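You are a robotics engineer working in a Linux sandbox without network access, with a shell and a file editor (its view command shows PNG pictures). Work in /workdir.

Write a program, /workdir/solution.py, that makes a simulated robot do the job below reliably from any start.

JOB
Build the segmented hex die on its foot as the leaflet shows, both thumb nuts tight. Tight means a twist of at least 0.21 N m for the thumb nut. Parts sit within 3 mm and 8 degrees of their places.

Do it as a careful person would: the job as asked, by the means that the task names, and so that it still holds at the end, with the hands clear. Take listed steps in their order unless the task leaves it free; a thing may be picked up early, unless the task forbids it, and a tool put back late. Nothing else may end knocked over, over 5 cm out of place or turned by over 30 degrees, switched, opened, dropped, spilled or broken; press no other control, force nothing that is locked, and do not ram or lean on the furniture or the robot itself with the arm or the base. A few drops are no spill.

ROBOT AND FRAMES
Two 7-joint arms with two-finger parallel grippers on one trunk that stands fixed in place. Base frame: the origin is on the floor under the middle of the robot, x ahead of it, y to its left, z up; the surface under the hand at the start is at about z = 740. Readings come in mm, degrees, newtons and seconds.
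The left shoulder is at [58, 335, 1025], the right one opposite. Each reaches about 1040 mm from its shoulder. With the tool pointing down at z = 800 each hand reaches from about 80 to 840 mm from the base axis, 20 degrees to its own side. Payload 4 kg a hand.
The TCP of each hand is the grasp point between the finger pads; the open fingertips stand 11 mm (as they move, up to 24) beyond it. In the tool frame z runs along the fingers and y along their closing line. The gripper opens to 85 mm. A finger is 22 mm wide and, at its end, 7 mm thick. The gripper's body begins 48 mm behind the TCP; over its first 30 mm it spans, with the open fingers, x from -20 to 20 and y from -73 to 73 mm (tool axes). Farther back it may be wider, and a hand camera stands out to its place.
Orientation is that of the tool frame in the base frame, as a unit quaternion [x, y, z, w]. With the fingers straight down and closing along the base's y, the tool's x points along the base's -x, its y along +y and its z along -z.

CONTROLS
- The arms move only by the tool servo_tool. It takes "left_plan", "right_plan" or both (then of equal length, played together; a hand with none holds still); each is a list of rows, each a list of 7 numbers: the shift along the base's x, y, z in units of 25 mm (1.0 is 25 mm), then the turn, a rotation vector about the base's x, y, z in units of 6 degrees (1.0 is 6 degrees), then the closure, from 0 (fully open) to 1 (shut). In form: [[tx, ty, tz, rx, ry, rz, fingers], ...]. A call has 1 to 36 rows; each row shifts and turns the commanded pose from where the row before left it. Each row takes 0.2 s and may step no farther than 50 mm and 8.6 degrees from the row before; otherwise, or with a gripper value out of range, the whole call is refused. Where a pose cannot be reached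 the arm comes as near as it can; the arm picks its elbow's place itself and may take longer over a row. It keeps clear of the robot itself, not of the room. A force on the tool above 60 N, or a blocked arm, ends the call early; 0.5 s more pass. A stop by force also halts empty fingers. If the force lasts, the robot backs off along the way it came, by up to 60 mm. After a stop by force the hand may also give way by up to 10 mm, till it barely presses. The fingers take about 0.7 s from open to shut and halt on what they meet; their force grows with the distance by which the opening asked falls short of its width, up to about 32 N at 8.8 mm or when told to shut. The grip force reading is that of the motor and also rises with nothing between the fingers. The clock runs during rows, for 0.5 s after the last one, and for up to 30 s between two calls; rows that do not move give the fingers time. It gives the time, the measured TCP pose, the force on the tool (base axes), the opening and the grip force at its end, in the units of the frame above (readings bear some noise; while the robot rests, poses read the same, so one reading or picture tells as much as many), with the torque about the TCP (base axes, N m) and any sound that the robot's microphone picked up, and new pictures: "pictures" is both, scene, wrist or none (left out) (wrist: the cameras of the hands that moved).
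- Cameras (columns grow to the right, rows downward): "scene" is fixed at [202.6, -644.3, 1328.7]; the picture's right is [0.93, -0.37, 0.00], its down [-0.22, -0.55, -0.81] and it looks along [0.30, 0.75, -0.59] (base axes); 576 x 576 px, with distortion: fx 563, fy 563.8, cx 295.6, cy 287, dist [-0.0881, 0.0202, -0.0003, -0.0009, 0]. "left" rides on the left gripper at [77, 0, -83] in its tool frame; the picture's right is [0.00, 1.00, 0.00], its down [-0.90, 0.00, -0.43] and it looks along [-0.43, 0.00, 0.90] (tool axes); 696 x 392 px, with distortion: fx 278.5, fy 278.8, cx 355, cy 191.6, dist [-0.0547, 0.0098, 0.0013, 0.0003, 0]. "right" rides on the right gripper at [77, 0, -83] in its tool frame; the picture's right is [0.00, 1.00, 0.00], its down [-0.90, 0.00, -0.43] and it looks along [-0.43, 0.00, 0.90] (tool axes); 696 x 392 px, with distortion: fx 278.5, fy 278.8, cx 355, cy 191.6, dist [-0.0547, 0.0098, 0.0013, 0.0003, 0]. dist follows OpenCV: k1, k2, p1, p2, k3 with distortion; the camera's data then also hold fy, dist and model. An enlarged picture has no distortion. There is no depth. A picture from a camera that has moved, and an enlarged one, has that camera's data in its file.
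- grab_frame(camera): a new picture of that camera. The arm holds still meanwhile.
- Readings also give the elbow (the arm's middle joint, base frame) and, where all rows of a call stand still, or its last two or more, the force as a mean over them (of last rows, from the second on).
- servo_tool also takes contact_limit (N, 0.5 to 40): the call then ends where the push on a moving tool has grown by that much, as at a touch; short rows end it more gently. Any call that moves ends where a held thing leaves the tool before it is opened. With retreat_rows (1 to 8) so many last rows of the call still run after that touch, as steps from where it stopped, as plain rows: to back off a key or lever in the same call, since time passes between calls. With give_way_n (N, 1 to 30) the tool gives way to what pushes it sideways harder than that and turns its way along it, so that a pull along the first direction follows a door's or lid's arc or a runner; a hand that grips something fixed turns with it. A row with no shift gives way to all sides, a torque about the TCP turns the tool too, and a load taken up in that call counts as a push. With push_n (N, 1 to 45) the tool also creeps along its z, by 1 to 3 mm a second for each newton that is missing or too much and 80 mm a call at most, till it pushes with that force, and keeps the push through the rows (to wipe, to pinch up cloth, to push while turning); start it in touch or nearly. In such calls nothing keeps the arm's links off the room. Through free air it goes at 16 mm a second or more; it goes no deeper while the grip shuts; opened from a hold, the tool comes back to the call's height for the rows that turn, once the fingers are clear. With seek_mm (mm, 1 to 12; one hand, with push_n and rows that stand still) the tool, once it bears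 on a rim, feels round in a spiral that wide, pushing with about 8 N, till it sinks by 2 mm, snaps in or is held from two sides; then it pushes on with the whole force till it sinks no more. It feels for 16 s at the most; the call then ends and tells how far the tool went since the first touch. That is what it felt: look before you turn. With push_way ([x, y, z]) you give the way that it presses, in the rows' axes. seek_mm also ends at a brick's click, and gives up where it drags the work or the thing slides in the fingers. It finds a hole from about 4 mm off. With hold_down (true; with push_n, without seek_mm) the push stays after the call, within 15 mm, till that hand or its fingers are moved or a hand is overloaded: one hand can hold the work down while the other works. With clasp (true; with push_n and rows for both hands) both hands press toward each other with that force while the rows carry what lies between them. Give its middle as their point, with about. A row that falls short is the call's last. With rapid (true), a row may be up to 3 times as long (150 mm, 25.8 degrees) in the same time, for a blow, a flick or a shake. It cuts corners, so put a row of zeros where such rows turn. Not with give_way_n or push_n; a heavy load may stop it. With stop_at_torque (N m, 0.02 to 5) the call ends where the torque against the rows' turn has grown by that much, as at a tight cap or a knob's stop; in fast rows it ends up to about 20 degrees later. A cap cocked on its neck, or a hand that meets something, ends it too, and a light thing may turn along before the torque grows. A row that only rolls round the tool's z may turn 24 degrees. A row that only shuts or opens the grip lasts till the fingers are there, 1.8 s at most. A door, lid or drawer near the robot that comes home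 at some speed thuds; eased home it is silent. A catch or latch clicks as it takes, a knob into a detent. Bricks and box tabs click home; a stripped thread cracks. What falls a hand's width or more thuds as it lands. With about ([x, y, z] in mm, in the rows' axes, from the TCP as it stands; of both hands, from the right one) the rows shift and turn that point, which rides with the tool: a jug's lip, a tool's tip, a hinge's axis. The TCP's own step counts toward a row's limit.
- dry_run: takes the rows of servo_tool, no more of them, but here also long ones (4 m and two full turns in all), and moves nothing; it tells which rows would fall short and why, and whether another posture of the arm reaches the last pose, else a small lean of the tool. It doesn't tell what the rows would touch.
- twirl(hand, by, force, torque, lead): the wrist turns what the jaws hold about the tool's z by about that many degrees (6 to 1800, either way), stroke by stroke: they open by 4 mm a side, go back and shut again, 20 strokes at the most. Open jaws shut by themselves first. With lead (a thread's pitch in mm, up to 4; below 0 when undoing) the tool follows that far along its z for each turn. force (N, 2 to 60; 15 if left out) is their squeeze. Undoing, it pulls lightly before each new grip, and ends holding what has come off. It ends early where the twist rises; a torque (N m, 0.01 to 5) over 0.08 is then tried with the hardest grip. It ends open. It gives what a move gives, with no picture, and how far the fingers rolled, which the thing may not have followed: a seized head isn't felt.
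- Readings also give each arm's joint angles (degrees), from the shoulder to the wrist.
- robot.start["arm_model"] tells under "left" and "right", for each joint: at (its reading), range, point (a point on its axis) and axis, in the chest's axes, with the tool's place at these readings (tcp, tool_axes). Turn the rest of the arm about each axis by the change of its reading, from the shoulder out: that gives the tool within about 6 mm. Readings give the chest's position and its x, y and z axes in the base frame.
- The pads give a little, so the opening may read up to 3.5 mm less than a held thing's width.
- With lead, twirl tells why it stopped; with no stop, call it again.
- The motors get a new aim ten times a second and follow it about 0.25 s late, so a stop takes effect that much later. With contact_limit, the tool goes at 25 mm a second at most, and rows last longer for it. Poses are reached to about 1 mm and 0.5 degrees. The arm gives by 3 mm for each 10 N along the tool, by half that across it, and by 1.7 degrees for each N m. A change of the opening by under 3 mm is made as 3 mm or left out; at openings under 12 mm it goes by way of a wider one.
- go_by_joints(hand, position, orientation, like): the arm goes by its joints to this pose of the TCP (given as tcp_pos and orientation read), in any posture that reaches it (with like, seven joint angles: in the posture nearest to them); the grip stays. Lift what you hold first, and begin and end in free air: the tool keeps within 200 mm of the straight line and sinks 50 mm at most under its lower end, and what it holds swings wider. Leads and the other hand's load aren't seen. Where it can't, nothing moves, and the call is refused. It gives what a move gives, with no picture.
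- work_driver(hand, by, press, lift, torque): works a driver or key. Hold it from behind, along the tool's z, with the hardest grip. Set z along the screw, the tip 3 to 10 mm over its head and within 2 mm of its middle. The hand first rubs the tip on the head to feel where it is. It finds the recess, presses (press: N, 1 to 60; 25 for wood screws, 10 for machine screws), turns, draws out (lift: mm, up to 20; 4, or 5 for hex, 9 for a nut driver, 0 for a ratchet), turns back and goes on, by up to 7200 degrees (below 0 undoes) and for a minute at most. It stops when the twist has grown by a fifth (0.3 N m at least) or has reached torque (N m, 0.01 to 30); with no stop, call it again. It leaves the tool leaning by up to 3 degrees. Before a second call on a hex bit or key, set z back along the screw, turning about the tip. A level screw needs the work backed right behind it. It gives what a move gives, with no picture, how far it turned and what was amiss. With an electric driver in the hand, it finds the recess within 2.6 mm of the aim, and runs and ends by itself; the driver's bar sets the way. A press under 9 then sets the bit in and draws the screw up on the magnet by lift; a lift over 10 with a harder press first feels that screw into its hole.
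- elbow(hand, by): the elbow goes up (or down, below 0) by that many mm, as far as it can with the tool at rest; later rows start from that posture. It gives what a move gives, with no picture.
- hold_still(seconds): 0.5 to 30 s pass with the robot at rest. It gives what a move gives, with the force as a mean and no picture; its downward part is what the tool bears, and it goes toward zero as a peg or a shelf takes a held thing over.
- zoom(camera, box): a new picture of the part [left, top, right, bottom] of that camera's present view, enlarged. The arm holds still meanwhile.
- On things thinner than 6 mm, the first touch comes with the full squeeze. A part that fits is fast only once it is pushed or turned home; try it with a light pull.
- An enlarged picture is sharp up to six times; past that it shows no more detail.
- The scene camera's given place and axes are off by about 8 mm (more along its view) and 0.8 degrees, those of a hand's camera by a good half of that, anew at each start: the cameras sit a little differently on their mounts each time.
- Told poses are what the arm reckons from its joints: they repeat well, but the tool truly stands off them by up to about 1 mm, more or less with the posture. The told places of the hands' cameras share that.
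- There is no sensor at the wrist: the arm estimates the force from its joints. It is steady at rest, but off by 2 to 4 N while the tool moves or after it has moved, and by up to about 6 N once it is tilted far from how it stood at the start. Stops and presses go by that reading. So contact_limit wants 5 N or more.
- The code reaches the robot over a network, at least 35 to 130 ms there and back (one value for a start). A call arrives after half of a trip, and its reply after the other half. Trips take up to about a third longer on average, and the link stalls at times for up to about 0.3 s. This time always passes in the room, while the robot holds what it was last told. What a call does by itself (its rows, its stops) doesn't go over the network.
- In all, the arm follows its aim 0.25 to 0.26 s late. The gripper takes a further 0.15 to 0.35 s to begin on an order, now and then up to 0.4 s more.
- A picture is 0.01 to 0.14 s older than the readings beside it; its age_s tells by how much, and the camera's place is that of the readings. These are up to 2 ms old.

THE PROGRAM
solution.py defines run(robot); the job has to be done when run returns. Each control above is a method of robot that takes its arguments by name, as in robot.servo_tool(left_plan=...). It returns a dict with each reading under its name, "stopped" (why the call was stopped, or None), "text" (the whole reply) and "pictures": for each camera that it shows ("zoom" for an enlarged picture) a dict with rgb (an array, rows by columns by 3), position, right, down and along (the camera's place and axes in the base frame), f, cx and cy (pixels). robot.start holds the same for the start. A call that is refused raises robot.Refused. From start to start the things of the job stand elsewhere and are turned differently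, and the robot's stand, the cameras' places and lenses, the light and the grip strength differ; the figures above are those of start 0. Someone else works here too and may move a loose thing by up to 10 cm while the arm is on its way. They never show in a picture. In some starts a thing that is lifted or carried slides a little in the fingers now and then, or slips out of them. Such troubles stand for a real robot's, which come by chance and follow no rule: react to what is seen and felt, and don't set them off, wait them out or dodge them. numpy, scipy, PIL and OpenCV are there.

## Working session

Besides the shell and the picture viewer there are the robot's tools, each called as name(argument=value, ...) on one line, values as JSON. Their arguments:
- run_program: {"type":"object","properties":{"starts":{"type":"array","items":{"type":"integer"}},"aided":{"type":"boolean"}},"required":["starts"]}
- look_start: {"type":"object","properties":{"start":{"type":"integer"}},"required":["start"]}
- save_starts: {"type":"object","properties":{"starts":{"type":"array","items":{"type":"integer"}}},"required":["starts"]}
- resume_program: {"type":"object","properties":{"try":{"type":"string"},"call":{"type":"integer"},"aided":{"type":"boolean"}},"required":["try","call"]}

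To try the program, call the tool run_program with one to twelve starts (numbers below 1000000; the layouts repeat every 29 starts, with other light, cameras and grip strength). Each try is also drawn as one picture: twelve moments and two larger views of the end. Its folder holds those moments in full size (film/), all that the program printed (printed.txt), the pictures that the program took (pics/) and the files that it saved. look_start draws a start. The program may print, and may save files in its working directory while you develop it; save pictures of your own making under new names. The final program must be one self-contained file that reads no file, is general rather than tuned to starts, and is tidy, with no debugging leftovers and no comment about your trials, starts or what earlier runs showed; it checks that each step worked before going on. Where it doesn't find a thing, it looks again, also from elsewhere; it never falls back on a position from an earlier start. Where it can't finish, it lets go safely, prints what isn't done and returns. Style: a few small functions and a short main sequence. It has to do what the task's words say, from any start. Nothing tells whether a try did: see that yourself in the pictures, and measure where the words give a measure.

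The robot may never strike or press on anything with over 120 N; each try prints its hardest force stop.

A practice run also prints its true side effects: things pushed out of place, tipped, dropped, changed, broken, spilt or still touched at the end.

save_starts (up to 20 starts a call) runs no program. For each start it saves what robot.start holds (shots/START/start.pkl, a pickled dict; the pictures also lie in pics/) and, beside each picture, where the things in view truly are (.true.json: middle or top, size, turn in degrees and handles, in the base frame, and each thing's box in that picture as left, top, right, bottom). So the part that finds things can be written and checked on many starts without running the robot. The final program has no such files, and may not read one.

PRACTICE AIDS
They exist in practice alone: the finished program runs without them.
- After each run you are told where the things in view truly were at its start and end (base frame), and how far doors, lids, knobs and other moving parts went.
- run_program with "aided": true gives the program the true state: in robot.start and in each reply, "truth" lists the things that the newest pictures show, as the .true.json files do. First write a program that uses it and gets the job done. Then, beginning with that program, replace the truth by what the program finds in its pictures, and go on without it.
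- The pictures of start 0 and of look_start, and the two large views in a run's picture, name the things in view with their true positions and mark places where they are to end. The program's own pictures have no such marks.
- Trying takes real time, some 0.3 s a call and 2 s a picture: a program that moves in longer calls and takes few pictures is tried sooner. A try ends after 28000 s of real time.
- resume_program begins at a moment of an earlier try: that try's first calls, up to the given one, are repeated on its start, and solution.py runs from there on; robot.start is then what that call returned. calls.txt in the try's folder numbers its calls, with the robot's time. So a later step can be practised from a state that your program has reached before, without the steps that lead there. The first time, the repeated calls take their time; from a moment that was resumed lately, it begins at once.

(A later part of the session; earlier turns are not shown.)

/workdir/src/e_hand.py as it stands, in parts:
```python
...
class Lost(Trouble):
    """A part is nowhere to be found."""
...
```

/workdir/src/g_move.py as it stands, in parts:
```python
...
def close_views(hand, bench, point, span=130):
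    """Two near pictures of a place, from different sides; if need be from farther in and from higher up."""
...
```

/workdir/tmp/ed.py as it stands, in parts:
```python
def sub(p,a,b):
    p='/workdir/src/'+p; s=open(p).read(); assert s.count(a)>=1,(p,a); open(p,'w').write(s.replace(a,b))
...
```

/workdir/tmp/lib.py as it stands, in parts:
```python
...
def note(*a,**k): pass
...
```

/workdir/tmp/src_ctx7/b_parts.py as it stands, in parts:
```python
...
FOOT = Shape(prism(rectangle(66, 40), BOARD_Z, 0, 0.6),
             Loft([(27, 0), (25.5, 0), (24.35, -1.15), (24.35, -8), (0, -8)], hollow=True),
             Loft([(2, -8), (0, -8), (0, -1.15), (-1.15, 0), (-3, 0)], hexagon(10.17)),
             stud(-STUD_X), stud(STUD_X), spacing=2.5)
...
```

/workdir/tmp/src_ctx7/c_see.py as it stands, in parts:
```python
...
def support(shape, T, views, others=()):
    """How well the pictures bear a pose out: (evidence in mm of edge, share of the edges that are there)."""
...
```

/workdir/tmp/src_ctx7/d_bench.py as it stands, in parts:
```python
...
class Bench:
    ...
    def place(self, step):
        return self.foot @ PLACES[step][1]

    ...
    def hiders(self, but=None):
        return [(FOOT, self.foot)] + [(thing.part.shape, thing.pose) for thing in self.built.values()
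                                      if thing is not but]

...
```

```bash
cd /workdir && cat src/h_job.py
```

```text
# ---------------------------------------------------------------- handling the parts

IN_HAND = np.array([3, 0.4, 3, 1, 5, 1.5])


def poses_in_hand(load, gap):
    """Poses that a held part may have come to, by rolling about its axis and tipping about the fingertips."""
    tips = tip_reach(gap) * Z
    for roll in [0] if load.part.round else range(-48, 49, 6):
        rolled = load.pose @ pose(rotation=turn(Z, roll))
        across = moved(rolled, load.part.shape.points)[:, 1]
        if roll == 0 or load.part is P_SEGMENT and -1 < np.ptp(across) - gap < 1.3:
            rolled = shifted(rolled, -tips - Y * (across.max() + across.min()) / 2)
            yield from (pose(tips, turn(Y, pitch)) @ rolled for pitch in range(-30, 31, 3))


def measure_load(hand):
    """Finds how the held part sits between the fingers, and how well that is seen; gives the picture."""
    load, shape = hand.load, hand.load.part.shape
    picture = hand.view(moved(hand.pose, load.centre + 12 * Z), max(100, 2.2 * shape.radius))
    view, trials, fits = picture.from_tool(), [], []
    view.map_edges(load.centre)
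    slides = np.array(list(itertools.product(np.arange(-9, 9.1), [0], np.arange(-6, 15.1, 1.5))))
    for T in poses_in_hand(load, hand.gap):
        scores = sweep(shape, T[:3, :3], T[:3, 3] + slides, [view])
        trials.append((-scores.max(), len(trials), shifted(T, slides[scores.argmax()])))
    for bonus, start in [(1.15, load.pose)] + [(1, trial[2]) for trial in sorted(trials)[:3]]:
        rough = fit(shape, start, [view], IN_HAND, COARSE[3:])
        T, (evidence, share) = polish(shape, rough, [view], IN_HAND, anchor=start)
        fits.append((evidence * bonus, share, T))
    _, load.share, T = max(fits, key=lambda result: result[0])
    note("load", load.share, T[:3, 3] - load.centre, rotvec(T[:3, :3] @ load.pose[:3, :3].T), [f[0] for f in fits], draw=(view, shape, T))  #D
    if load.share > 0.33:
        load.pose = T
    return picture


def take(bench, thing, move):
    """Picks a thing up, after a last look at it."""
    hand, part, tool = move.hand, thing.part, move.T @ move.G
    out = way_out(tool)
    travel(hand, shifted(tool, 45 * out), bench.obstacles())
    bench.forget(thing)
    hand.jaws(move.width + SPARE_GAP)
    view, hiders = hand.view(thing.centre, max(100, 2.5 * part.shape.radius)), bench.hiders()
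    seen = fit(part.shape, thing.pose, [view], np.array([1.5, 1.5, 0.3, 0.5, 0.5, 1]), COARSE[2:], hiders)
    note("last look", support(part.shape, seen, [view], hiders), seen[:3, 3] - thing.centre, draw=(view, part.shape, seen))  #D
    if support(part.shape, seen, [view], hiders)[1] < 0.35:
        raise Trouble(f"the {part.name} is no longer where it was")
    tool = shifted(tool, (seen[:3, 3] - thing.centre) * [1, 1, 0])
    hand.move(shifted(tool, 30 * out))
    hand.shunned.append(tool)
    if hand.feel(tool, 10, 4) > 2.5:
        raise Trouble(f"the fingers met something on their way to the {part.name}")
    if move.floor:
        hand.feel(shifted(hand.aim, -5 * Z))
    hand.jaws(0)
    note("gripped", hand.gap, move.width, hand.pose[:3, 3] - tool[:3, 3], tilt_of(tool), hand.reply[hand.side + "_finger_force"])  #D
    if not -4.5 < hand.gap - move.width < 2:
        raise Trouble(f"the fingers shut to {hand.gap:.0f} mm on the {part.name}")
    hand.load = Thing(part, shifted(inverse(move.G), (tool[:3, 3] - hand.pose[:3, 3]) @ tool[:3, :3] * [1, 0, 1]))
    hand.move(shifted(hand.aim, 45 * out), 8)
    hand.shunned.pop()
    measure_load(hand)


def let_go(hand, spare=6):
    """Opens the fingers by a little and draws them off the thing between them."""
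    hand.load = None
    hand.jaws(hand.gap + spare if hand.gap > EMPTY_GAP else 0)
    hand.line(shifted(hand.aim, 50 * way_out(hand.aim)), 10)


def set_down(bench, hand, downs):
    """Puts the held part on a free place of the board: with one of these sides down or, failing that, as it hangs."""
    load, heights = hand.load, bench.obstacles()
    for down, fall in [(down, 4) for down in downs] + [(load.pose[2, :3], 30)]:
        tool = plan_landing(bench, widened(heights, 2), hand, load.part, inverse(load.pose), down, hand.joints, fall)
        if tool is not None:
            break
    else:
        raise Trouble(f"there is no way to set the {load.part.name} down")
    landed = tool @ load.pose
    travel(hand, shifted(tool, 22 * Z), heights)
    measure_load(hand)
    if apart(landed, tool @ load.pose)[1] > 3:
        raise Trouble(f"the {load.part.name} has turned in the fingers")
    hand.feel(shifted(tool, -8 * Z), 6, 3)
    note("landed", hand.pose[:3, 3] - tool[:3, 3], landed[:3, 3], tilt_of(tool), down)  #D
    bench.loose.append(Thing(load.part, hand.pose @ load.pose, 100, 1))
    let_go(hand, SPARE_GAP + 2)


def easiest(hand, tools):
    """Of some poses of the tool, the one that the arm takes most easily."""
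    def effort(tool):
        joints, strain = hand.posture(tool)
        return strain if joints is None else strain + np.abs(joints - hand.joints).sum() / 300

    tool = min(tools, key=effort, default=None)
    if tool is None or effort(tool) == np.inf:
        raise Trouble(f"the {hand.side} hand cannot get there")
    return tool


def over_place(bench, thing, step, degrees=12):
    """Whether a thing stands over the place of a step, about as it should."""
    part, place = PLACES[step][0], bench.place(step)
    return (thing.part is part and np.linalg.norm((thing.centre - place[:3, 3])[:2]) < 3.5
            and min(angle_between(T[:3, 2], Z) if part.round else apart(T, place)[1]
                    for T in part.alike(thing.pose)) < degrees)


def shove(bench, hand, thing):
    """Presses on a thing that no grip can take: home if it is on the die, else to draw it into the open."""
    heights, skin = bench.obstacles(but=thing), thing.skin
    room = room_over(heights, skin[:, 2].min() + 4)
    stretch = 20 + thing.part.shape.radius / 2
    way = max((turn(Z, yaw) @ X for yaw in range(0, 360, 20)), key=lambda way: (
        np.minimum(height_at(room, thing.centre + np.outer([stretch / 2, stretch], way)), 1.5 * stretch).sum()
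        + 10 * way @ unit(bench.foot[:3, 3] - thing.centre)))
    crest = skin[skin[:, 2] > skin[:, 2].max() - 1.5]
    top = min(crest, key=lambda point: np.linalg.norm(point - thing.centre - 5 * way))
    tools = [upright_tool(top + tip_reach(0) * Z, yaw) for yaw in range(0, 360, 30)]
    tool = easiest(hand, [tool for tool in tools if clearance(heights, shifted(tool, Z), tool_points(0)) > 0])
    hand.jaws(0)
    travel(hand, shifted(tool, 30 * Z), bench.obstacles())
    hand.feel(shifted(tool, -8 * Z), 8, 3)
    if not any(over_place(bench, thing, step) for step in bench.steps_left()):
        hand.move(shifted(hand.aim, -4 * Z))
        hand.feel(shifted(hand.aim, stretch * way), 20)
    note("shoved", thing.part.name, thing.centre, way, hand.pose[:3, 3] - tool[:3, 3])  #D
    bench.forget(thing)
    raise Trouble(f"the {thing.part.name} had to be pushed")


# ---------------------------------------------------------------- building

def line_up(bench, hand, place, over):
    """Holds the part exactly at an offset from its place, by sight; gives the place in the base frame."""
    foot, load = bench.foot, hand.load
    for _ in range(3):
        before, view = load.pose, measure_load(hand)
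        if load.share < 0.33:
            raise Trouble(f"the {load.part.name} sits badly in the fingers")
        hiders = [(load.part.shape, hand.pose @ load.pose)] + bench.hiders()[1:]
        foot = fit(FOOT, foot, [view], np.array([0.7, 0.7, 0.05, 0.02, 0.02, 0.1]), COARSE[4:], hiders, bench.foot)
        note("foot", foot[:3, 3] - bench.foot[:3, 3], apart(foot, bench.foot)[1], support(FOOT, foot, [view], hiders), draw=(view, FOOT, foot))  #D
        hand.move(shifted(foot @ place, over) @ inverse(load.pose))
        if max(apart(before, load.pose)) < 2:
            break
    return foot @ place


def lower_into(bench, hand, step):
    """Brings the held part over its place and lowers it as far as the fingers can go; gives its seat."""
    part = hand.load.part
    tool = easiest(hand, build_poses(part, bench.place(step), inverse(hand.load.pose)))
    place = inverse(bench.foot) @ tool @ hand.load.pose
    aside = 3 * tool[:3, :3] @ hand.load.pose[:3, 0] * (part is P_SEGMENT)
    over = aside + (part.entry + 7 + part.half - place[2, 3]) * Z
    travel(hand, shifted(tool, over), bench.obstacles())
    for _ in range(3):
        seat = line_up(bench, hand, place, over)
        tool = seat @ inverse(hand.load.pose)
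        halfway = shifted(tool, (part.fall + 3) * Z)
        if part is not P_SEGMENT or hand.feel(shifted(halfway, aside), 8, 4) < 2 and hand.feel(halfway, 8, 1) < 2:
            hand.feel(shifted(tool, -3 * Z), 7, 2)
        note("lowered", part.name, hand.pose[:3, 3] - tool[:3, 3], "tips", hand.pose[2, 3] - tip_reach(hand.gap) - bench.foot[2, 3])  #D
        if hand.pose[2, 3] - tool[2, 3] < part.fall + 1.5:
            return seat
        hand.move(raised(hand.aim, tool[2, 3] + over[2]), 6)
    raise Trouble(f"the {part.name} does not go into its place")


def drop_in(hand, seat):
    """Lets a segment slide the last bit between its neighbours; the fingers shut over it once it has."""
    width, hand.load = hand.gap, None
    for nudge in (-0.6, 1.2, -0.6):
        hand.jaws(width + 3.2)
        hand.move(raised(hand.aim, seat[2, 3] + P_SEGMENT.half + 0.7 + tip_reach(width)))
        hand.jaws(0)
        note("dropped in", hand.gap)  #D
        if hand.gap < EMPTY_GAP:
            return
        hand.move(shifted(hand.aim, nudge * seat[:3, 0]))


def build_in(bench, hand, step):
    """Puts the held part into its place; a nut is run down its stud."""
    part, seat = hand.load.part, lower_into(bench, hand, step)
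    rise = (hand.pose @ hand.load.pose)[2, 3] - seat[2, 3]
    if part is P_NUT:
        run_down(hand, seat[:3, 3], rise)
    elif part is P_SEGMENT and rise > 2:
        drop_in(hand, seat)
    let_go(hand, 3.2 if part is P_SEGMENT else 6)


NUT_WIDTH, NUT_TWIST = 27.4, 0.21
STROKE, STROKE_LEAD = 288, 1.0
TIGHTENING = 220


def over_nut(centre, yaw):
    return upright_tool(centre + (P_NUT.tips[0] + tip_reach(NUT_WIDTH)) * Z, yaw)


def stroke(hand, centre, sink=0, **options):
    """Takes a new hold of a nut and turns it on by one stroke; tells why that was stopped, if it was."""
    hand.load = None
    hand.jaws(NUT_WIDTH + SPARE_GAP)
    tool = over_nut(centre, heading(-hand.aim[:, 0]))
    if max(apart(tool, hand.aim)) > 0.2:
        hand.move(tool)
    for _ in range(2):
        if hand.joints[6] * hand.sign > -100:
            hand.roll(-140 - hand.joints[6] * hand.sign)
    hand.jaws(0)
    if abs(hand.gap - NUT_WIDTH) > 3:
        raise Trouble("the thumb nut is not between the fingers")
    stopped = hand.roll(STROKE, sink, **options)
    note("stroke", hand.pose[:3, 3] - tool[:3, 3], hand.joints[6], hand.reply[hand.side + "_torque"][2], (stopped or "")[:60])  #D
    return stopped


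def run_down(hand, seat, rise):
    """Turns a nut down its stud, from this high over its seat."""
    for count in range(round(rise / STROKE_LEAD)):
        stroke(hand, seat + (rise - count * STROKE_LEAD) * Z, STROKE_LEAD)


def tighten(hand, seat):
    """Turns a seated nut on till the wrist has felt the twist asked for.

    Each stroke that slips over the knurl draws it a little tighter, so a weaker grip makes more of them.
    """
    stroke(hand, seat)
    for _ in range(round(TIGHTENING / max(hand.squeeze, 15)) - 2):
        stroke(hand, seat)
    if not any("torque" in (stroke(hand, seat, stop_at_torque=NUT_TWIST) or "") for _ in range(4)):
        raise Trouble("the thumb nut does not get tight")


def turn_on(bench, hand, step, nut):
    """Goes on with a nut that is on its stud, its middle at a point."""
    seat = bench.place(step)[:3, 3]
    tool = easiest(hand, [over_nut(nut, yaw) for yaw in range(0, 360, 30)])
    hand.jaws(NUT_WIDTH + SPARE_GAP)
    travel(hand, shifted(tool, 35 * Z), bench.obstacles())
    if hand.feel(tool, 10, 4) > 2.5:
        raise Trouble("the fingers met something on their way to the thumb nut")
    bench.tightened.discard(step)
    if nut[2] - seat[2] > 1.2:
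        run_down(hand, np.r_[nut[:2], seat[2]], nut[2] - seat[2])
    else:
        tighten(hand, np.r_[nut[:2], seat[2]])
        bench.tightened.add(step)
    let_go(hand)


def sighting(bench, views, step, rises):
    """The best fit of a step's part near its place, begun at these heights over it."""
    part, hiders = PLACES[step][0], bench.hiders(but=bench.built.get(step))
    fits = [fit(part.shape, shifted(bench.place(step), rise * Z), views, np.array([2, 2, 2, 4, 4, 4.0]), COARSE, hiders)
            for rise in rises]
    return max((Thing(part, T, *support(part.shape, T, views, hiders)) for T in fits), key=lambda thing: thing.evidence)


def sits_right(bench, thing, step):
    rise = abs(thing.centre[2] - bench.place(step)[2, 3])
    low = rise < 1.6 and step in bench.tightened if thing.part is P_NUT else rise < 2.2
    return thing.share > 0.38 and low and over_place(bench, thing, step, 7)


def inspect(bench, hand, step):
    """Looks whether the part of a step sits in its place; a segment may have come to any of the six."""
    part = PLACES[step][0]
    views = close_views(hand, bench, bench.place(step)[:3, 3])
    for k in [step] + [k for k, (other, _) in enumerate(PLACES) if other is part is P_SEGMENT and k != step]:
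        thing = sighting(bench, views, k, [0])
        if not sits_right(bench, thing, k) and (k == step or k in bench.built):
            thing = sighting(bench, views, k, range(-2, part.entry + 12 - round(PLACES[k][1][2, 3] - part.half), 2))
        note("sits" if sits_right(bench, thing, k) else "SITS NOT", k, part.name, thing.share, thing.centre - bench.place(k)[:3, 3], apart(thing.pose, bench.place(k))[1], **(dict(draw=(views[-1], part.shape, thing.pose)) if k == step else {}))  #D
        bench.built.pop(k, None)
        if sits_right(bench, thing, k):
            bench.forget(thing)
            bench.built[k] = Thing(part, bench.place(k))
        elif thing.share > 0.48 and bench.has_room(thing):
            bench.forget(thing)
            bench.loose.append(thing)


# ---------------------------------------------------------------- the job

MOST_TRIES = 42


def at_work(hands):
    return min(hands, key=lambda hand: abs(hand.pose[1, 3]))


def look_around(bench, hand, point, part):
    """Looks afresh at the things about a point, and for a part that may have fallen there."""
    point = np.r_[point[:2], bench.foot[2, 3] - 15]
    views = close_views(hand, bench, point, 240)
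    bench.identify(views, point, (3, 3))
    if bench.misses(part) or np.linalg.norm(point - bench.foot[:3, 3]) < 40:
        bench.identify(views, point, (3, 3), part)
    note("around", point, [(t.part.name[-3:], t.share, np.round(t.centre).astype(int), round(angle_between(t.pose[:3, 2], Z))) for t in bench.loose if np.linalg.norm(t.centre-point)<170])  #D


def on_foot(bench, thing):
    return height_at(bench.ground, thing.centre) > bench.foot[2, 3] - 1


def bother(bench, thing, hand):
    """Ranks things: those in the way on the foot come first, then the upright, well seen and near ones."""
    distance = np.linalg.norm(thing.centre - hand.pose[:3, 3])
    return distance / 1000 - abs(thing.pose[2, 2]) - thing.share - 3 * on_foot(bench, thing)


def nearer_hand(hands, point):
    hand = at_work(hands)
    return hand if point[1] * hand.sign > -60 else hand.other


def candidates(bench, hands, part):
    """The loose things of a kind, one after the other, each just seen from near by."""
    passed = []
    for _ in range(12):
        things = [thing for thing in bench.likely(part)
                  if all(np.linalg.norm(thing.centre - other) > 10 for other in passed)]
        if not things:
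            return
        point = min(things, key=lambda thing: bother(bench, thing, at_work(hands))).centre
        hand = nearer_hand(hands, point)
        found = bench.identify(close_views(hand, bench, point), point, (1, 1))
        found = [thing for thing in found if thing.part is part and np.linalg.norm(thing.centre - point) < 35]
        passed += [point] + [thing.centre for thing in found]
        if not found:
            note("gone", part.name, point)  #D
            look_around(bench, hand, point, part)
        yield from found


def choose(bench, hands, step):
    """A thing for a step and the way to take it, which is None if there is none."""
    part = PLACES[step][0]
    for spread in (None, 0, 100):
        if spread is not None:
            survey(bench, hands, spread)
            if bench.misses(part):
                look_around(bench, at_work(hands), bench.foot[:3, 3], part)
        blocked = []
        for thing in candidates(bench, hands, part):
            hand = nearer_hand(hands, thing.centre)
            move = plan_move(bench, [hand, hand.other], thing, bench.place(step))
            note("close", thing.part.name, thing.share, thing.centre, -thing.pose[2, :3], move and (move.hand.side, move.cost, move.downs, move.floor))  #D
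            if move or on_foot(bench, thing):
                return thing, move
            blocked.append(thing)
        if blocked:
            return max(blocked, key=lambda thing: thing.evidence), None
    raise Lost(f"no {part.name} is to be seen")


def nut_on_stud(bench, step):
    highest = bench.place(step)[2, 3] + P_NUT.fall + 3
    return next((nut for nut in bench.likely(P_NUT) if over_place(bench, nut, step) and nut.centre[2] < highest), None)


def advance(bench, hands, step):
    """Moves one part: into its place or, if it lies badly for that, into a better pose."""
    nut = nut_on_stud(bench, step)
    if nut:
        turn_on(bench, at_work(hands), step, nut.centre)
        return inspect(bench, at_work(hands), step)
    thing, move = choose(bench, hands, step)
    if nut_on_stud(bench, step):
        return None
    if not move:
        return shove(bench, nearer_hand(hands, thing.centre), thing)
    take(bench, thing, move)
    if move.downs:
        return set_down(bench, move.hand, move.downs)
    build_in(bench, move.hand, step)
    inspect(bench, move.hand, step)
    if step not in bench.built and not nut_on_stud(bench, step):
        raise Trouble(f"the {thing.part.name} does not sit in its place")


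def recover(bench, hands, step):
    """Empties the hands and looks afresh at the place where the trouble was, and at the die if that is near."""
    hand, part, die = at_work(hands), PLACES[step][0], bench.foot[:3, 3]
    point = moved(hand.pose, 25 * Z)
    distance = np.linalg.norm((point - die)[:2])
    if hand.load:
        measure_load(hand)
        set_down(bench, hand, [-Z, Z] if hand.load.part.flips else [-Z])
    elif point[2] < die[2] + STUD_TOP + 5:
        let_go(hand)
    if distance < 150:
        count = len(bench.built)
        inspect(bench, hand, step)
        if len(bench.built) > count or nut_on_stud(bench, step):
            return
        look_around(bench, hand, die, part)
    if distance > 60:
        look_around(bench, hand, point, part)


def assemble(bench, hands):
    """Works through the leaflet's steps, till all are done or one has been tried too often."""
    tries, action = collections.Counter(), advance
    while bench.steps_left() and tries[bench.steps_left()[0]] < MOST_TRIES:
        step = bench.steps_left()[0]
        step = snapshot(bench, hands, step, action)  #D
        tries[step] += 1
        try:
            action(bench, hands, step)
            action = advance
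        except Trouble as trouble:
            print(f"Trying again: {trouble}.")
            note("TROUBLE", trouble)  #D
            tries[step] += MOST_TRIES // 3 * isinstance(trouble, Lost)
            action = recover


def finish(bench, hands):
    """Puts down what is still held, takes the hands away and tells what is not done."""
    heights = bench.obstacles() if bench else np.full(MAP_SIZE, TABLE_HEIGHT + 270, np.float32)
    for hand in sorted(hands, key=lambda hand: abs(hand.pose[1, 3])):
        with contextlib.suppress(Trouble):
            if hand.load:
                set_down(bench, hand, [-Z])
        with contextlib.suppress(Trouble):
            if hand.load:
                hand.feel(shifted(hand.aim, (TABLE_HEIGHT - hand.pose[2, 3]) * Z), 6, 10)
            if hand.pose[2, 3] < TABLE_HEIGHT + 150:
                let_go(hand)
            park(hand, heights)
    left = [PLACES[step][0].name for step in (bench.steps_left() if bench else range(len(PLACES)))]
    print("Not done: " + ", ".join(left) + "." if left else "The die is built and both thumb nuts are tight.")


def run(robot):
    hands = [Hand(robot, "right"), Hand(robot, "left")]
    hands[0].other, hands[1].other = hands[::-1]
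    bench = restored(hands) or explore(hands)  #D
    if bench:
        assemble(bench, hands)
    finish(bench, hands)
```

```bash
cd /workdir && cat src/e_hand.py src/g_move.py
```

```text
# ---------------------------------------------------------------- the arms

UPPER_ARM, FOREARM, WRIST = 420.8, 314.3, 309.5
DOWN = np.diag([-1.0, 1.0, -1.0])
TOOL_AT_ZERO = np.diag([-1.0, -1.0, 1.0])
FULL_GAP, EMPTY_GAP = 85, 4
MOST_ROWS, LONGEST_LEG = 36, 50


class Trouble(Exception):
    """A step did not go as meant."""


class Lost(Trouble):
    """A part is nowhere to be found."""


class Hand:
    def __init__(self, robot, side):
        self.robot, self.side, self.sign = robot, side, 1 if side == "left" else -1
        model = robot.start["arm_model"][side]
        self.chest = pose(robot.start["chest position"], np.array(robot.start["chest axes"]).T)
        self.shoulder = np.array(model["point"][1])
        self.limits = np.array(model["range"])
        self.signs = np.array([-self.sign, 1, self.sign, 1, self.sign, 1, self.sign])
        self.mount, self.bias, self.closure = NOMINAL_MOUNT, np.zeros(3), 0.0
        self.lens, self.load, self.other = robot.start["pictures"][side], None, None
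        self.offsets, self.shunned = [], []
        self.read(robot.start)
        self.aim = self.pose

    def read(self, reply):
        self.reply, key = reply, self.side + "_"
        self.pose = pose(self.bias + reply[key + "tcp_pos"], Rotation.from_quat(reply[key + "orientation"]).as_matrix())
        self.gap, self.squeeze = reply[key + "finger_gap"], reply[key + "finger_force"]
        self.joints = np.array(reply[key + "joint angles"])

    def call(self, control, goal, **arguments):
        """Runs a control that should bring the tool to a goal; tells why it was stopped, if it was."""
        try:
            self.read(getattr(self.robot, control)(**arguments))
        except self.robot.Refused as refusal:
            return f"refused, {refusal}"
        stopped = self.reply["stopped"] or ("out of reach" if "out of reach" in self.reply["text"] else None)
        self.aim = self.pose if stopped else goal
        if stopped == "out of reach":
            self.shunned.append(goal)
        if stopped and "left the tool" in stopped:
            self.read(self.robot.hold_still(seconds=1.5))
        if self.load and self.gap < EMPTY_GAP:
            name, self.load = self.load.part.name, None
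            raise Trouble(f"the {name} has left the fingers")
        return stopped

    def chain(self, joints):
        """The tool's pose, the elbow and the wrist at these joint angles."""
        q = joints * self.signs
        upper = turn(Z, q[0]) @ turn(Y, q[1])
        lower = upper @ turn(Z, q[2]) @ turn(Y, q[3])
        tool = lower @ turn(Z, q[4]) @ turn(Y, q[5]) @ turn(Z, q[6]) @ TOOL_AT_ZERO
        elbow = self.shoulder + UPPER_ARM * upper[:, 2]
        wrist = elbow + FOREARM * lower[:, 2]
        return self.chest @ pose(wrist + WRIST * tool[:, 2], tool), *moved(self.chest, [elbow, wrist])

    def posture(self, T, swivels=(15, 0, 30, -15, 45, -30, 60)):
        """The easiest joint angles that reach a pose and their strain, or None and infinity.

        The arm keeps away from the other shoulder, and poses near those that have failed count as strained.
        """
        failures = sum((np.abs(T - failed)[:3] < [0.3, 0.3, 0.3, 40]).all() for failed in self.shunned)
        T = inverse(self.chest) @ T
        span = T[:3, 3] - WRIST * T[:3, 2] - self.shoulder
        length, axis = np.linalg.norm(span), unit(span)
        best, least = None, np.inf
        if not 270 < length < UPPER_ARM + FOREARM - 8:
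            return best, least
        along = (length ** 2 + UPPER_ARM ** 2 - FOREARM ** 2) / (2 * length)
        for swivel in swivels:
            out = turn(axis, -self.sign * swivel) @ unit(Z - axis * axis[2])
            elbow = axis * along + out * np.sqrt(UPPER_ARM ** 2 - along ** 2)
            q, frame = [], np.eye(3)
            for limb in (elbow, span - elbow, T[:3, 2]):
                q += [heading(limb @ frame), angle_between(limb, frame[:, 2])]
                frame = frame @ turn(Z, q[-2]) @ turn(Y, q[-1])
            roll = frame.T @ T[:3, :3] @ TOOL_AT_ZERO
            joints = np.r_[q, heading(roll[:, 0])] * self.signs
            room = np.minimum(joints - self.limits[:, 0], self.limits[:, 1] - joints).min()
            strain = abs(swivel - 15) / 60 + max(0, 25 - room) / 8 + max(0, 25 - q[5]) / 8 + 4 * failures
            limbs = self.shoulder + [elbow, (elbow + span) / 2, span, span + WRIST / 2 * T[:3, 2]]
            spacing = np.linalg.norm((limbs - self.other.shoulder)[:, :2], axis=1).min()
            if room > 7 and spacing > 220 and strain < least:
                best, least = joints, strain
        return best, least

    def line(self, T, step=25, via=(), **options):
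        """Moves straight to a pose, or by way of some others; tells why it was stopped, if it was."""
        rows = []
        for start, end in itertools.pairwise([self.aim, *via, T]):
            shift, rotation = end[:3, 3] - start[:3, 3], rotvec(end[:3, :3] @ start[:3, :3].T)
            count = int(np.ceil(max(np.linalg.norm(shift) / step, np.linalg.norm(rotation) / 7, 0.1)))
            rows += [[*map(float, shift / count / 25), *map(float, rotation / count / 6), self.closure]] * count
        for first in range(0, len(rows), MOST_ROWS):
            stopped = self.call("servo_tool", T, **{self.side + "_plan": rows[first:first + MOST_ROWS]}, **options)
            if stopped:
                return stopped
        return None

    def move(self, T, step=25):
        """Moves straight through free air."""
        stopped = self.line(T, step)
        if stopped:
            raise Trouble(f"the {self.side} hand was stopped: {stopped}")

    def feel(self, T, limit=6, step=2):
        """Moves gently toward a pose, till it meets something; tells how far it fell short."""
        way = unit(T[:3, 3] - self.aim[:3, 3])
        if "row's line" in (self.line(T, step, contact_limit=limit) or ""):
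            self.aim = shifted(T, way * (way @ (self.pose[:3, 3] - T[:3, 3])))
        return apart(T, self.pose)[0]

    def roll(self, degrees, sink=0, **options):
        """Turns the tool about its own z and moves along it; tells why it was stopped, if it was."""
        count, axis = int(np.ceil(abs(degrees) / 24)), self.aim[:3, 2]
        row = [*map(float, axis * sink / count / 25), *map(float, axis * degrees / count / 6), self.closure]
        return self.call("servo_tool", self.aim @ pose(sink * Z, turn(Z, degrees)),
                         **{self.side + "_plan": [row] * count}, **options)

    def jump(self, T, joints):
        """Goes to a pose by the joints, in legs too short for a detour; tells whether the arm found a way."""
        legs = np.linspace(self.joints, joints, int(np.abs(joints - self.joints)[:6].max() / LONGEST_LEG) + 2)[1:]
        for like, goal in zip(legs, [self.chain(like)[0] for like in legs[:-1]] + [T]):
            stopped = self.call("go_by_joints", goal, hand=self.side, position=(goal[:3, 3] - self.bias).tolist(),
                                orientation=Rotation.from_matrix(goal[:3, :3]).as_quat().tolist(), like=like.tolist())
            if stopped and stopped.startswith("refused"):
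                return False
            if stopped:
                raise Trouble(f"the {self.side} arm was stopped: {stopped}")
        return True

    def jaws(self, gap):
        closure = float(np.clip(1 - gap / FULL_GAP, 0, 1))
        if closure != self.closure:
            self.closure = closure
            self.line(self.aim)

    def outline(self):
        """Points all over the hand and what it holds, in the tool's frame."""
        points = tool_points(round(self.gap))
        return np.r_[points, self.load.skin] if self.load else points

    def view(self, point, span):
        """An enlarged picture about a point, `span` mm high there."""
        lens, seen = self.lens, moved(inverse(self.pose @ self.mount), point)
        size = np.array(lens["rgb"].shape[1::-1])
        half = size / 2 * np.clip(lens["f"] * span / seen[2] / size[1], 1 / 6, 1)
        middle = np.clip(seen[:2] / seen[2] * lens["f"] + [lens["cx"], lens["cy"]], half, size - half)
        box = np.round(np.r_[middle - half, middle + half]).astype(int).tolist()
        picture = self.robot.zoom(camera=self.side, box=box)["pictures"]["zoom"]
        axes = np.array([picture["right"], picture["down"], picture["along"]]).T
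        rotation = Rotation.from_matrix(axes @ CAMERA_AXES.T).as_matrix()
        told = self.bias + picture["position"] - rotation @ NOMINAL_MOUNT[:3, 3]
        self.offsets.append(self.pose[:3, 3] - told)
        return View(picture, pose(told + np.mean(self.offsets[:8], 0), rotation), self.mount, self.gap)


def upright_tool(position, yaw):
    return pose(position, turn(Z, yaw) @ DOWN)


# ---------------------------------------------------------------- getting about

def raised(T, height):
    return shifted(T, Z * max(0, height - T[2, 3]))


def joint_path(hand, joints):
    """The poses that the tool passes on its way to these joint angles."""
    count = int(np.abs(joints - hand.joints).max() / 2) + 3
    return [hand.chain(between)[0] for between in np.linspace(hand.joints, joints, count)]


def glide(hand, goal, heights):
    """Carries a load to a pose, everywhere as low as the things under its way allow; tells whether it could."""
    joints = hand.posture(goal)[0]
    if joints is None:
        return False
    path = [hand.aim, *joint_path(hand, joints)[1:-1], goal]
    heights, points, index = widened(heights, 10), hand.outline(), np.arange(len(path))
    needs = np.array([T[2, 3] + 12 - clearance(heights, T, points) for T in path])
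    needs = np.maximum(needs, min(hand.aim[2, 3], goal[2, 3]))
    needs[[0, -1]] = np.maximum(needs[[0, -1]], [hand.aim[2, 3], goal[2, 3]])
    levels = (needs - 12 * np.maximum(np.abs(index - index[:, None]) - 2, 0)).max(1)
    path = [shifted(T, (level - T[2, 3]) * Z) for T, level in zip(path, levels)]
    via = path[:1]
    for T, after in itertools.pairwise(path[1:]):
        if (np.array(apart(via[-1], after)) > [35, 7]).any():
            via.append(T)
    return not hand.line(goal, 35, via + path[-1:])


def swing(hand, goal, heights):
    """Takes a hand to a pose in free air, over the obstacles but no higher than needed; tells whether it could."""
    heights, lowest = widened(heights, 10), min(hand.pose[2, 3], goal[2, 3])
    for lift in (0, 35, 70, 110, 160, 220, 300):
        end = raised(goal, lowest + lift)
        joints = hand.posture(end)[0]
        if joints is None:
            continue
        if hand.pose[2, 3] < lowest + lift - 5:
            hand.line(raised(hand.aim, lowest + lift))
        points, path = hand.outline(), joint_path(hand, joints)
        margins = [12 + min(apart(T, path[0])[0], apart(T, path[-1])[0], 200) / 5 for T in path]
        if all(clearance(heights, T, points) > margin for T, margin in zip(path, margins)) and hand.jump(end, joints):
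            if end[2, 3] > goal[2, 3]:
                hand.move(goal)
            return True
    return False


def go(hand, goal, heights):
    """Takes a hand to a pose, if need be by way of an easy one."""
    easy = upright_tool([430, 230 * hand.sign, 1060], 20 * hand.sign)
    if hand.load and glide(hand, goal, heights) or swing(hand, goal, heights):
        return
    if not ((swing(hand, easy, heights) or glide(hand, easy, heights)) and swing(hand, goal, heights)):
        hand.shunned.append(goal)
        raise Trouble(f"the {hand.side} hand finds no clear way")


def park(hand, heights):
    aside = upright_tool([380, 600 * hand.sign, 1080], 60 * hand.sign)
    if apart(aside, hand.pose)[0] > 30:
        go(hand, aside, heights)


def travel(hand, goal, heights):
    park(hand.other, heights)
    go(hand, goal, heights)


DETOURS = (0, 0), (40, 0), (80, 0), (40, 60), (80, 100), (160, 40)


def close_views(hand, bench, point, span=130):
    """Two near pictures of a place, from different sides; if need be from farther in and from higher up."""
    heights, stands, views = bench.obstacles(), [], []
    inward = unit(np.array([bench.foot[0, 3], 80 * hand.sign, point[2]]) - point)
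    for (nudge, rise), yaw in itertools.product(DETOURS, range(0, 360, 20)):
        tool = upright_tool(point + nudge * inward + (85 + span / 2 + rise) * Z, yaw)
        (joints, strain), (_, down, ahead) = hand.posture(tool), moved(inverse(tool @ hand.mount), point)
        if joints is not None and abs(down) < 0.55 * ahead and clearance(heights, tool, tool_points(FULL_GAP)) > 20:
            stands.append((strain + (nudge + rise) / 20, joints, tool))
    while stands and len(views) < 2:
        tool = min(stands, key=lambda stand: stand[0] + np.abs(stand[1] - hand.joints).sum() / 300)[2]
        travel(hand, tool, heights)
        hand.jaws(FULL_GAP)
        views.append(hand.view(point, span))
        ray, least = views[0].eye - point, 7000 / (130 + span)
        stands = [stand for stand in stands if angle_between(moved(stand[2], hand.mount[:3, 3]) - point, ray) > least]
    return views


# ---------------------------------------------------------------- learning the scene

TABLE_HEIGHT = 740
FREE = np.array([12, 12, 12, 3, 3, 5.0])


def wide_view(hand):
    return hand.view(moved(hand.pose, 300 * Z), 2000)


def find_foot(hands):
    """The foot's rough pose, with its x to the robot's right."""
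    floor = np.full(MAP_SIZE, TABLE_HEIGHT + 270, np.float32)
    for aside in (None, 0, 150, 300):
        for hand in hands:
            if aside is not None:
                travel(hand, upright_tool([420, aside * hand.sign, 1080], 0), floor)
            foot = locate(P_FOOT, TABLE_HEIGHT + BOARD_Z - TABLE_Z, [wide_view(hand)],
                          np.array([500, 0, TABLE_HEIGHT - TABLE_Z]), (7, 11), [10, 10, 10, 1, 1, 5])
            if foot.share > 0.48:
                along = foot.pose[:3, 0] * -np.sign(foot.pose[1, 0])
                return pose(foot.centre, aligning(X, along * [1, 1, 0]))
    raise Trouble("the foot is nowhere to be seen")


def hand_eye(sights, foot):
    """The camera's mount and the foot's pose that best explain some (view, pose seen) pairs."""
    def unpack(x):
        return NOMINAL_MOUNT @ twist(x[:6]), foot @ twist([x[6], x[7], 0, 0, 0, x[8]]), x[9]

    def residuals(x):
        (mount, flat, rise), errors = unpack(x), [x[:6] / [5, 5, 10, 0.01, 0.01, 0.01]]
        for view, seen in sights:
            local = view.back @ seen
            expected = inverse(view.tool @ mount) @ shifted(flat, rise * Z)
            gap, ray = expected[:3, 3] - local[:3, 3], unit(local[:3, 3])
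            errors += [(gap - 0.8 * ray * (gap @ ray)) * 1400 / np.linalg.norm(local[:3, 3]),
                       rotvec(expected[:3, :3] @ local[:3, :3].T) / 0.15]
        return np.concatenate(errors)

    solution = least_squares(residuals, np.zeros(10), loss="soft_l1", x_scale=[1, 1, 1, .01, .01, .01, 1, 1, .01, 1])
    mount, flat, rise = unpack(solution.x)
    return mount, shifted(flat, rise * Z)


def calibrate(hand, foot):
    """Finds how a hand's camera sits, by looking at the foot and touching it; gives the foot's pose."""
    heights, sights = Bench(foot).fixed, []
    for aside, rise, yaw in ((90, 220, 20), (-90, 220, 20), (-90, 220, 200), (90, 220, 200),
                             (0, 115, 260), (0, 115, 140), (0, 115, 20)):
        tool = upright_tool(foot[:3, 3] + [0, aside * hand.sign, rise], yaw * hand.sign)
        if hand.posture(tool)[0] is None:
            continue
        travel(hand, tool, heights)
        hand.jaws(FULL_GAP)
        view = hand.view(foot[:3, 3] + 15 * Z, 170)
        rough = locate(P_FOOT, foot[2, 3] + BOARD_Z, [view], foot[:3, 3], (1, 1), [10, 10, 10, 2, 2, 5]).pose
        if rough is not None:
            rough = min((rough, rough @ pose(rotation=turn(Z, 180))), key=lambda T: apart(T, foot)[1])
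            seen, (_, share) = polish(FOOT, rough, [view], FREE)
            sights += [(view, seen)] * bool(share > 0.45)
    if len(sights) < 4:
        raise Trouble(f"the {hand.side} camera does not show the foot well")
    mount, foot = hand_eye(sights, foot)
    hand.jaws(0)
    tips_on_top = upright_tool(foot[:3, 3] + tip_reach(0) * Z, 20 * hand.sign)
    hand.move(shifted(tips_on_top, 25 * Z))
    if hand.feel(shifted(tips_on_top, -25 * Z)) < 3:
        raise Trouble("the foot is not where it was seen")
    error = hand.pose[2, 3] - tips_on_top[2, 3]
    hand.mount = shifted(mount, -error * Z)
    hand.move(shifted(tips_on_top, 100 * Z))
    return shifted(foot, error * Z)


def find_leaflet(bench, hand):
    """Marks the leaflet as an obstacle."""
    middle, views = bench.foot[:3, 3], []
    for aside in (100, -100, 0):
        tool = upright_tool(middle + [-60, aside * hand.sign, 320], 20 * hand.sign)
        if hand.posture(tool)[0] is not None:
            travel(hand, tool, bench.fixed)
            views.append(wide_view(hand))
        if len(views) > 1:
            leaflet = locate(P_LEAFLET, middle[2] + TABLE_Z + 5, views, middle + [270, 0, 100], (3, 7),
                             [10, 10, 2, 1, 1, 5])
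            note("leaflet", leaflet.share, leaflet.pose is not None and leaflet.centre)  #D
            if leaflet.share > 0.5:
                return bench.stand_leaflet(leaflet.pose)


def survey(bench, hands, spread=0):
    """Looks for the loose parts from three sides with each hand; `spread` widens the search."""
    middle, views = bench.foot[:3, 3], []
    for hand in sorted(hands, key=lambda hand: abs(hand.pose[1, 3])):
        for ahead, aside, yaw in ((-53, 50, 0), (-53, 310, 0), (53, 200, 180)):
            stands = [upright_tool(middle + [ahead + nudge, (aside + spread) * hand.sign, rise], yaw * hand.sign)
                      for rise in (340, 300) for nudge in (0, -60, 60)]
            tool = next((tool for tool in stands if hand.posture(tool)[0] is not None), None)
            if tool is not None:
                travel(hand, tool, bench.obstacles())
                hand.jaws(FULL_GAP)
                views += [hand.view(middle + [x, (175 + spread) * hand.sign, -15], 250 + spread / 2)
                          for x in (-100 - spread / 4, 100 + spread / 4)]
    bench.identify(views, middle - 20 * Z, (6 + spread // 70, 11 + spread // 30))
    note("survey", [(t.part.name[-3:], t.share, np.round(t.centre).astype(int)) for t in bench.loose])  #D


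def explore(hands):
    """Calibrates both hands on the foot and maps the bench; gives None if that fails again and again."""
    for _ in range(3):
        try:
            foot = calibrate(hands[0], find_foot(hands))
            offset = foot[:3, 3] - calibrate(hands[1], foot)[:3, 3]
            hands[1].bias, hands[1].aim = hands[1].bias + offset, shifted(hands[1].aim, offset)
            bench = Bench(foot)
            find_leaflet(bench, hands[1])
            survey(bench, hands)
            if any(map(bench.misses, PARTS)):
                survey(bench, hands, 30)
            return bench
        except Trouble as trouble:
            print(f"Looking again: {trouble}.")
    return None
```

```bash
cd /workdir && cp -r src tmp/src_ctx8 && python - <<'E'
import sys; sys.path.insert(0,'tmp')
from ed import sub
sub('src/h_job.py','part.fall + 1.5','part.fall + 2.2')
sub('src/h_job.py','''    views = close_views(hand, bench, bench.place(step)[:3, 3])
    for k in [step]''','''    views = close_views(hand, bench, bench.place(step)[:3, 3])
    note("foot seen", support(FOOT, bench.foot, views, bench.hiders()[1:]))  #D
    if support(FOOT, bench.foot, views, bench.hiders()[1:])[1] < 0.22:
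        raise Lost("the foot is not in its place")
    for k in [step]''')
E
cat tmp/ed.py; grep -n "foot is not in" src/*.py; python build.py final && python tmp/lint.py; python build.py; cat src/d_bench.py
```

```text
def sub(p,a,b):
    p='/workdir/src/'+p; s=open(p).read(); assert s.count(a)>=1,(p,a); open(p,'w').write(s.replace(a,b))
def between(p,a,b,new):
    p='/workdir/src/'+p; s=open(p).read(); i=s.index(a); j=s.index(b,i) if b else len(s); open(p,'w').write(s[:i]+new+s[j:])
1763 lines
unused local first in __init__ 144
unused local second in __init__ 144
unused local kind in __init__ 144
unused local apothem in hexagon 193
unused local down in __init__ 258
unused local rolls in tumbles 271
unused local dx in map_edges 351
unused local dy in map_edges 351
unused local others in fit 478
unused local point in best_views 580
unused local floor in guesses 587
unused local grid in guesses 587
unused local thing in forget 655
unused local but in hiders 666
unused local within in identify 695
unused local spacing in box_points 898
unused local rotation in handy 1040
unused local place in build_poses 1069
unused local G in build_poses 1069
unused local points in glide 1121
unused local ray in close_views 1183
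unused local least in close_views 1183
unused local ahead in survey 1292
unused local aside in survey 1292
unused local yaw in survey 1292
unused local top in shove 1435
unused local passed in candidates 1642
unused globals ['run']
unused attrs set()
long lines []
1847 lines


# ---------------------------------------------------------------- what lies where

MAP_CORNER, MAP_SIZE = np.array([-100, -1000]), (1300, 2000)
FIXTURES = [(0, 0, *BOARD_HALF, BOARD_Z), (-240, 88, 5, 29, -16), (-160, 88, 5, 29, -16),
            (0, 0, 46, 49, -16), (0, 0, 74, 24, -16), (0, 0, 66, 40, 0)]
AROUND = np.array([[1, 1, 0], [-1, 1, 0], [-1, -1, 0], [1, -1, 0]])
PATCH = 72
LOOSE = np.array([4, 4, 2, 8, 8, 12.0])


class Thing:
    def __init__(self, part, place, evidence=0.0, share=0.0):
        self.part, self.pose, self.evidence, self.share = part, place, evidence, share

    @property
    def centre(self):
        return self.pose[:3, 3]

    @property
    def skin(self):
        return moved(self.pose, self.part.skin)

    def overlaps(self, other):
        if np.linalg.norm(self.centre - other.centre) > self.part.shape.radius + other.part.shape.radius:
            return False
        return any(b.part.encloses(moved(inverse(b.pose), a.centre + (a.skin - a.centre) * scale)).any()
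                   for a, b in ((self, other), (other, self)) for scale in (0.2, 0.5, 0.8))


def paint(heights, points):
    """Raises a height map, within the points' outline, to the highest of them."""
    cells = np.rint((points[:, :2] - MAP_CORNER) * 8).astype(np.int32)[:, ::-1]
    low, high = np.maximum(cells.min(0) // 8, 0), cells.max(0) // 8 + 2
    window = heights[low[1]:high[1], low[0]:high[0]]
    if window.size:
        outline = cv2.convexHull((cells - low * 8).astype(np.int32))
        inside = cv2.fillConvexPoly(np.zeros(window.shape, np.uint8), outline, 1, shift=3) > 0
        window[inside] = np.maximum(window[inside], points[:, 2].max())


def map_cells(points):
    return np.rint(points[..., :2]).astype(np.int32) @ np.array([MAP_SIZE[1], 1], np.int32)


def height_at(heights, points):
    return heights.take(map_cells(points[..., :2] - MAP_CORNER), mode="clip")


def widened(heights, margin):
    """A height map with all that stands on it made wider, or narrower, by a margin."""
    return (cv2.dilate if margin > 0 else cv2.erode)(heights, np.ones((2 * abs(margin) + 1,) * 2))


def settled(floor, part, rotation, places):
    """The centres at which a part, turned so, rests on a height map over these places."""
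    points = part.skin @ rotation.T
    points = points[(points[:, 2] < points[:, 2].min() + 26) & (part.normals @ rotation[2] < 0)]
    under = floor.take(map_cells(places[:, :2] - MAP_CORNER) + map_cells(points)[:, None], mode="clip")
    return np.c_[places[:, :2], (under - points[:, 2:].astype(np.float32)).max(0)]


def best_views(views, point, count=3):
    """The views that hold a point farthest inside their frames."""
    margins = [np.minimum(view.project(point), view.size - view.project(point)).min() / view.scale(point)
               for view in views]
    return [views[k] for k in np.argsort(margins)[::-1][:count] if margins[k] > 0]


def guesses(floor, rests, views, centre, patches, choose=best_views):
    """Coarse poses at which parts may lie, within some square patches about a centre; the likeliest first.

    `rests` holds, for each part, groups of turns to try.
    """
    found, cells = [], np.arange(1.5, PATCH, 3) - PATCH / 2
    grid = np.dstack(np.meshgrid(cells, cells, [0])).reshape(-1, 3)
    for view in views:
        view.map_edges(centre)
    for i, j in itertools.product(*(np.arange(count) - (count - 1) / 2 for count in patches)):
        middle = centre + [PATCH * i, PATCH * j, 0]
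        near = choose(views, middle)
        for part in rests if near else ():
            for rotations in rests[part]:
                centres = [settled(floor, part, rotation, grid + middle) for rotation in rotations]
                scores = np.array([sweep(part.shape, *rest, near) for rest in zip(rotations, centres)]) / len(near)
                best = scores.max(0).reshape(len(cells), -1)
                for k in np.flatnonzero((best == widened(best, 3)) & (best > 7)):
                    n = scores[:, k].argmax()
                    found.append(Thing(part, pose(centres[n][k], rotations[n]), scores[n, k]))
    return sorted(found, key=lambda thing: -thing.evidence)


def locate(part, height, views, centre, patches, slack):
    """The best fit of a large thing that stands at about a given height."""
    floor, found = np.full(MAP_SIZE, height, np.float32), [Thing(part, None)]
    for guess in guesses(floor, {part: part.rests}, views, centre, patches, lambda views, _: views)[:4]:
        place = fit(part.shape, guess.pose, views, np.array(slack), (4, 4, 3, 2.5) + COARSE)
        found.append(Thing(part, place, *support(part.shape, place, views)))
    return max(found, key=lambda thing: thing.evidence)


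class Bench:
    """The foot on its board, the leaflet, the loose parts and those built in."""

    def __init__(self, foot):
        self.foot, self.loose, self.built, self.tightened = foot, [], {}, set()
        self.leaflet = None  #D
        self.ground = np.full(MAP_SIZE, foot[2, 3] + TABLE_Z, np.float32)
        for x, y, half_x, half_y, top in FIXTURES:
            paint(self.ground, moved(foot, AROUND * [half_x, half_y, 0] + [x, y, top]))
        self.fixed, self.inset = self.ground.copy(), widened(self.ground, -4)
        for x in (-STUD_X, STUD_X):
            paint(self.fixed, moved(foot, stud(x).corners(7, 37)))
            paint(self.fixed, moved(foot, stud(x).corners(4.5, STUD_TOP)))

    def stand_leaflet(self, panel):
        """Takes the leaflet, and the room behind its front, as an obstacle."""
        self.leaflet = panel  #D
        for x in np.arange(-LEAFLET_HALF[0], LEAFLET_HALF[0], 2):
            edge = moved(panel, [[x, LEAFLET_HALF[1] + 3, 1], [x, -LEAFLET_HALF[1] - 3, 1]])
            paint(self.fixed, np.r_[edge, edge - 200 * unit(panel[:3, 2] * [1, 1, 0])])

    def place(self, step):
        return self.foot @ PLACES[step][1]

    def steps_left(self):
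        return [step for step in range(len(PLACES)) if step not in self.built]

    def wanted(self, part):
        return part.count - sum(thing.part is part for thing in self.built.values())

    def likely(self, part):
        """The best-seen loose things of a kind, as many as are still wanted."""
        things = sorted((thing for thing in self.loose if thing.part is part), key=lambda thing: -thing.evidence)
        return things[:self.wanted(part)]

    def misses(self, part):
        return len(self.likely(part)) < self.wanted(part)

    def forget(self, thing):
        """Drops what was taken to lie loose where this thing is."""
        self.loose = [other for other in self.loose if not thing.overlaps(other)]

    def obstacles(self, but=None):
        heights = self.fixed.copy()
        for thing in itertools.chain(self.built.values(), *map(self.likely, PARTS)):
            if thing is not but:
                paint(heights, thing.skin)
        return heights

    def hiders(self, but=None):
        return [(FOOT, self.foot)] + [(thing.part.shape, thing.pose) for thing in self.built.values()
                                      if thing is not but]

    def has_room(self, thing):
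        """Whether a pose keeps out of the board, the leaflet, the foot and what is built."""
        inner, core = thing.centre + (thing.skin - thing.centre) * 0.7, moved(thing.pose, thing.part.core)
        over_pocket = np.linalg.norm((inner - self.foot[:3, 3])[:, :2], axis=1) < 24
        return ((inner[:, 2] + 2 + 8 * over_pocket > height_at(self.inset, inner)).all()
                and height_at(self.fixed, thing.centre) < self.foot[2, 3] + 100
                and sum(shape.contains(moved(inverse(T), core)).mean() for shape, T in self.hiders()) < 0.15)

    def refined(self, thing, views):
        shape, views = thing.part.shape, best_views(views, thing.centre)
        others = self.hiders() if np.linalg.norm(thing.centre - self.foot[:3, 3]) < 150 else ()
        place = fit(shape, thing.pose, views, LOOSE, COARSE[1:], others)
        evidence, share = support(shape, place, views, others)
        return Thing(thing.part, self.levelled(thing.part, place), evidence / max(len(views), 2), share)

    def levelled(self, part, place):
        """A pose made plumb or level if it nearly is, and then kept out of the ground."""
        axis = place[:3, 2]
        for straight in (Z * np.sign(axis[2]), axis * [1, 1, 0]):
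            if angle_between(axis, straight) < 4:
                place = pose(place[:3, 3], aligning(axis, straight) @ place[:3, :3])
                sunk = height_at(self.ground, place[:3, 3]) - moved(place, part.skin)[:, 2].min()
                return shifted(place, sunk * Z) if -1.5 < sunk < 2.5 else place
        return place

    def identify(self, views, centre, patches, fallen=None):
        """Finds the loose parts within some patches about a centre, in place of those known there.

        They are sought in their usual rests; a kind that has `fallen` is sought in all poses.
        """
        floor = (self.fixed if fallen else self.ground).copy()
        for thing in self.built.values():
            paint(floor, thing.skin)
        rests = {fallen: fallen.tumbles} if fallen else {part: part.rests for part in PARTS if self.wanted(part)}
        trials = [guess for guess in guesses(widened(floor, -2), rests, views, centre, patches)
                  if guess.evidence > 0.4 * guess.part.shape.radius and self.has_room(guess)]

        def within(thing, margin):
            return (np.abs(thing.centre - centre)[:2] < np.array(patches) * PATCH / 2 + margin).all()

        trials += [thing for thing in self.loose if within(thing, 25)]
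        found = []
        for thing in sorted((self.refined(trial, views) for trial in trials), key=lambda trial: -trial.evidence):
            if thing.share > 0.42 and self.has_room(thing) and not any(map(thing.overlaps, found)):
                found.append(thing)
        self.loose = found + [thing for thing in self.loose
                              if not within(thing, 0) and not any(map(thing.overlaps, found))]
        return foundTraceback (most recent call last):
  File "<stdin>", line 3, in <module>
  File "/workdir/tmp/ed.py", line 2, in sub
    p='/workdir/src/'+p; s=open(p).read(); assert s.count(a)>=1,(p,a); open(p,'w').write(s.replace(a,b))
                           ~~~~^^^
FileNotFoundError: [Errno 2] No such file or directory: '/workdir/src/src/h_job.py'
```

```bash
cd /workdir && python - <<'E'
import sys; sys.path.insert(0,'tmp')
from ed import sub
sub('h_job.py','part.fall + 1.5','part.fall + 2.2')
sub('h_job.py','''    views = close_views(hand, bench, bench.place(step)[:3, 3])
    for k in [step]''','''    views = close_views(hand, bench, bench.place(step)[:3, 3])
    note("foot seen", support(FOOT, bench.foot, views, bench.hiders()[1:]))  #D
    if support(FOOT, bench.foot, views, bench.hiders()[1:])[1] < 0.22:
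        raise Lost("the foot is not in its place")
    for k in [step]''')
E
grep -n "foot is not in" src/*.py; python build.py final && python tmp/lint.py | grep -v "unused local"; python build.py
```

```text
src/h_job.py:284:        raise Lost("the foot is not in its place")
1765 lines
unused globals ['run']
unused attrs set()
long lines []
1850 lines
```

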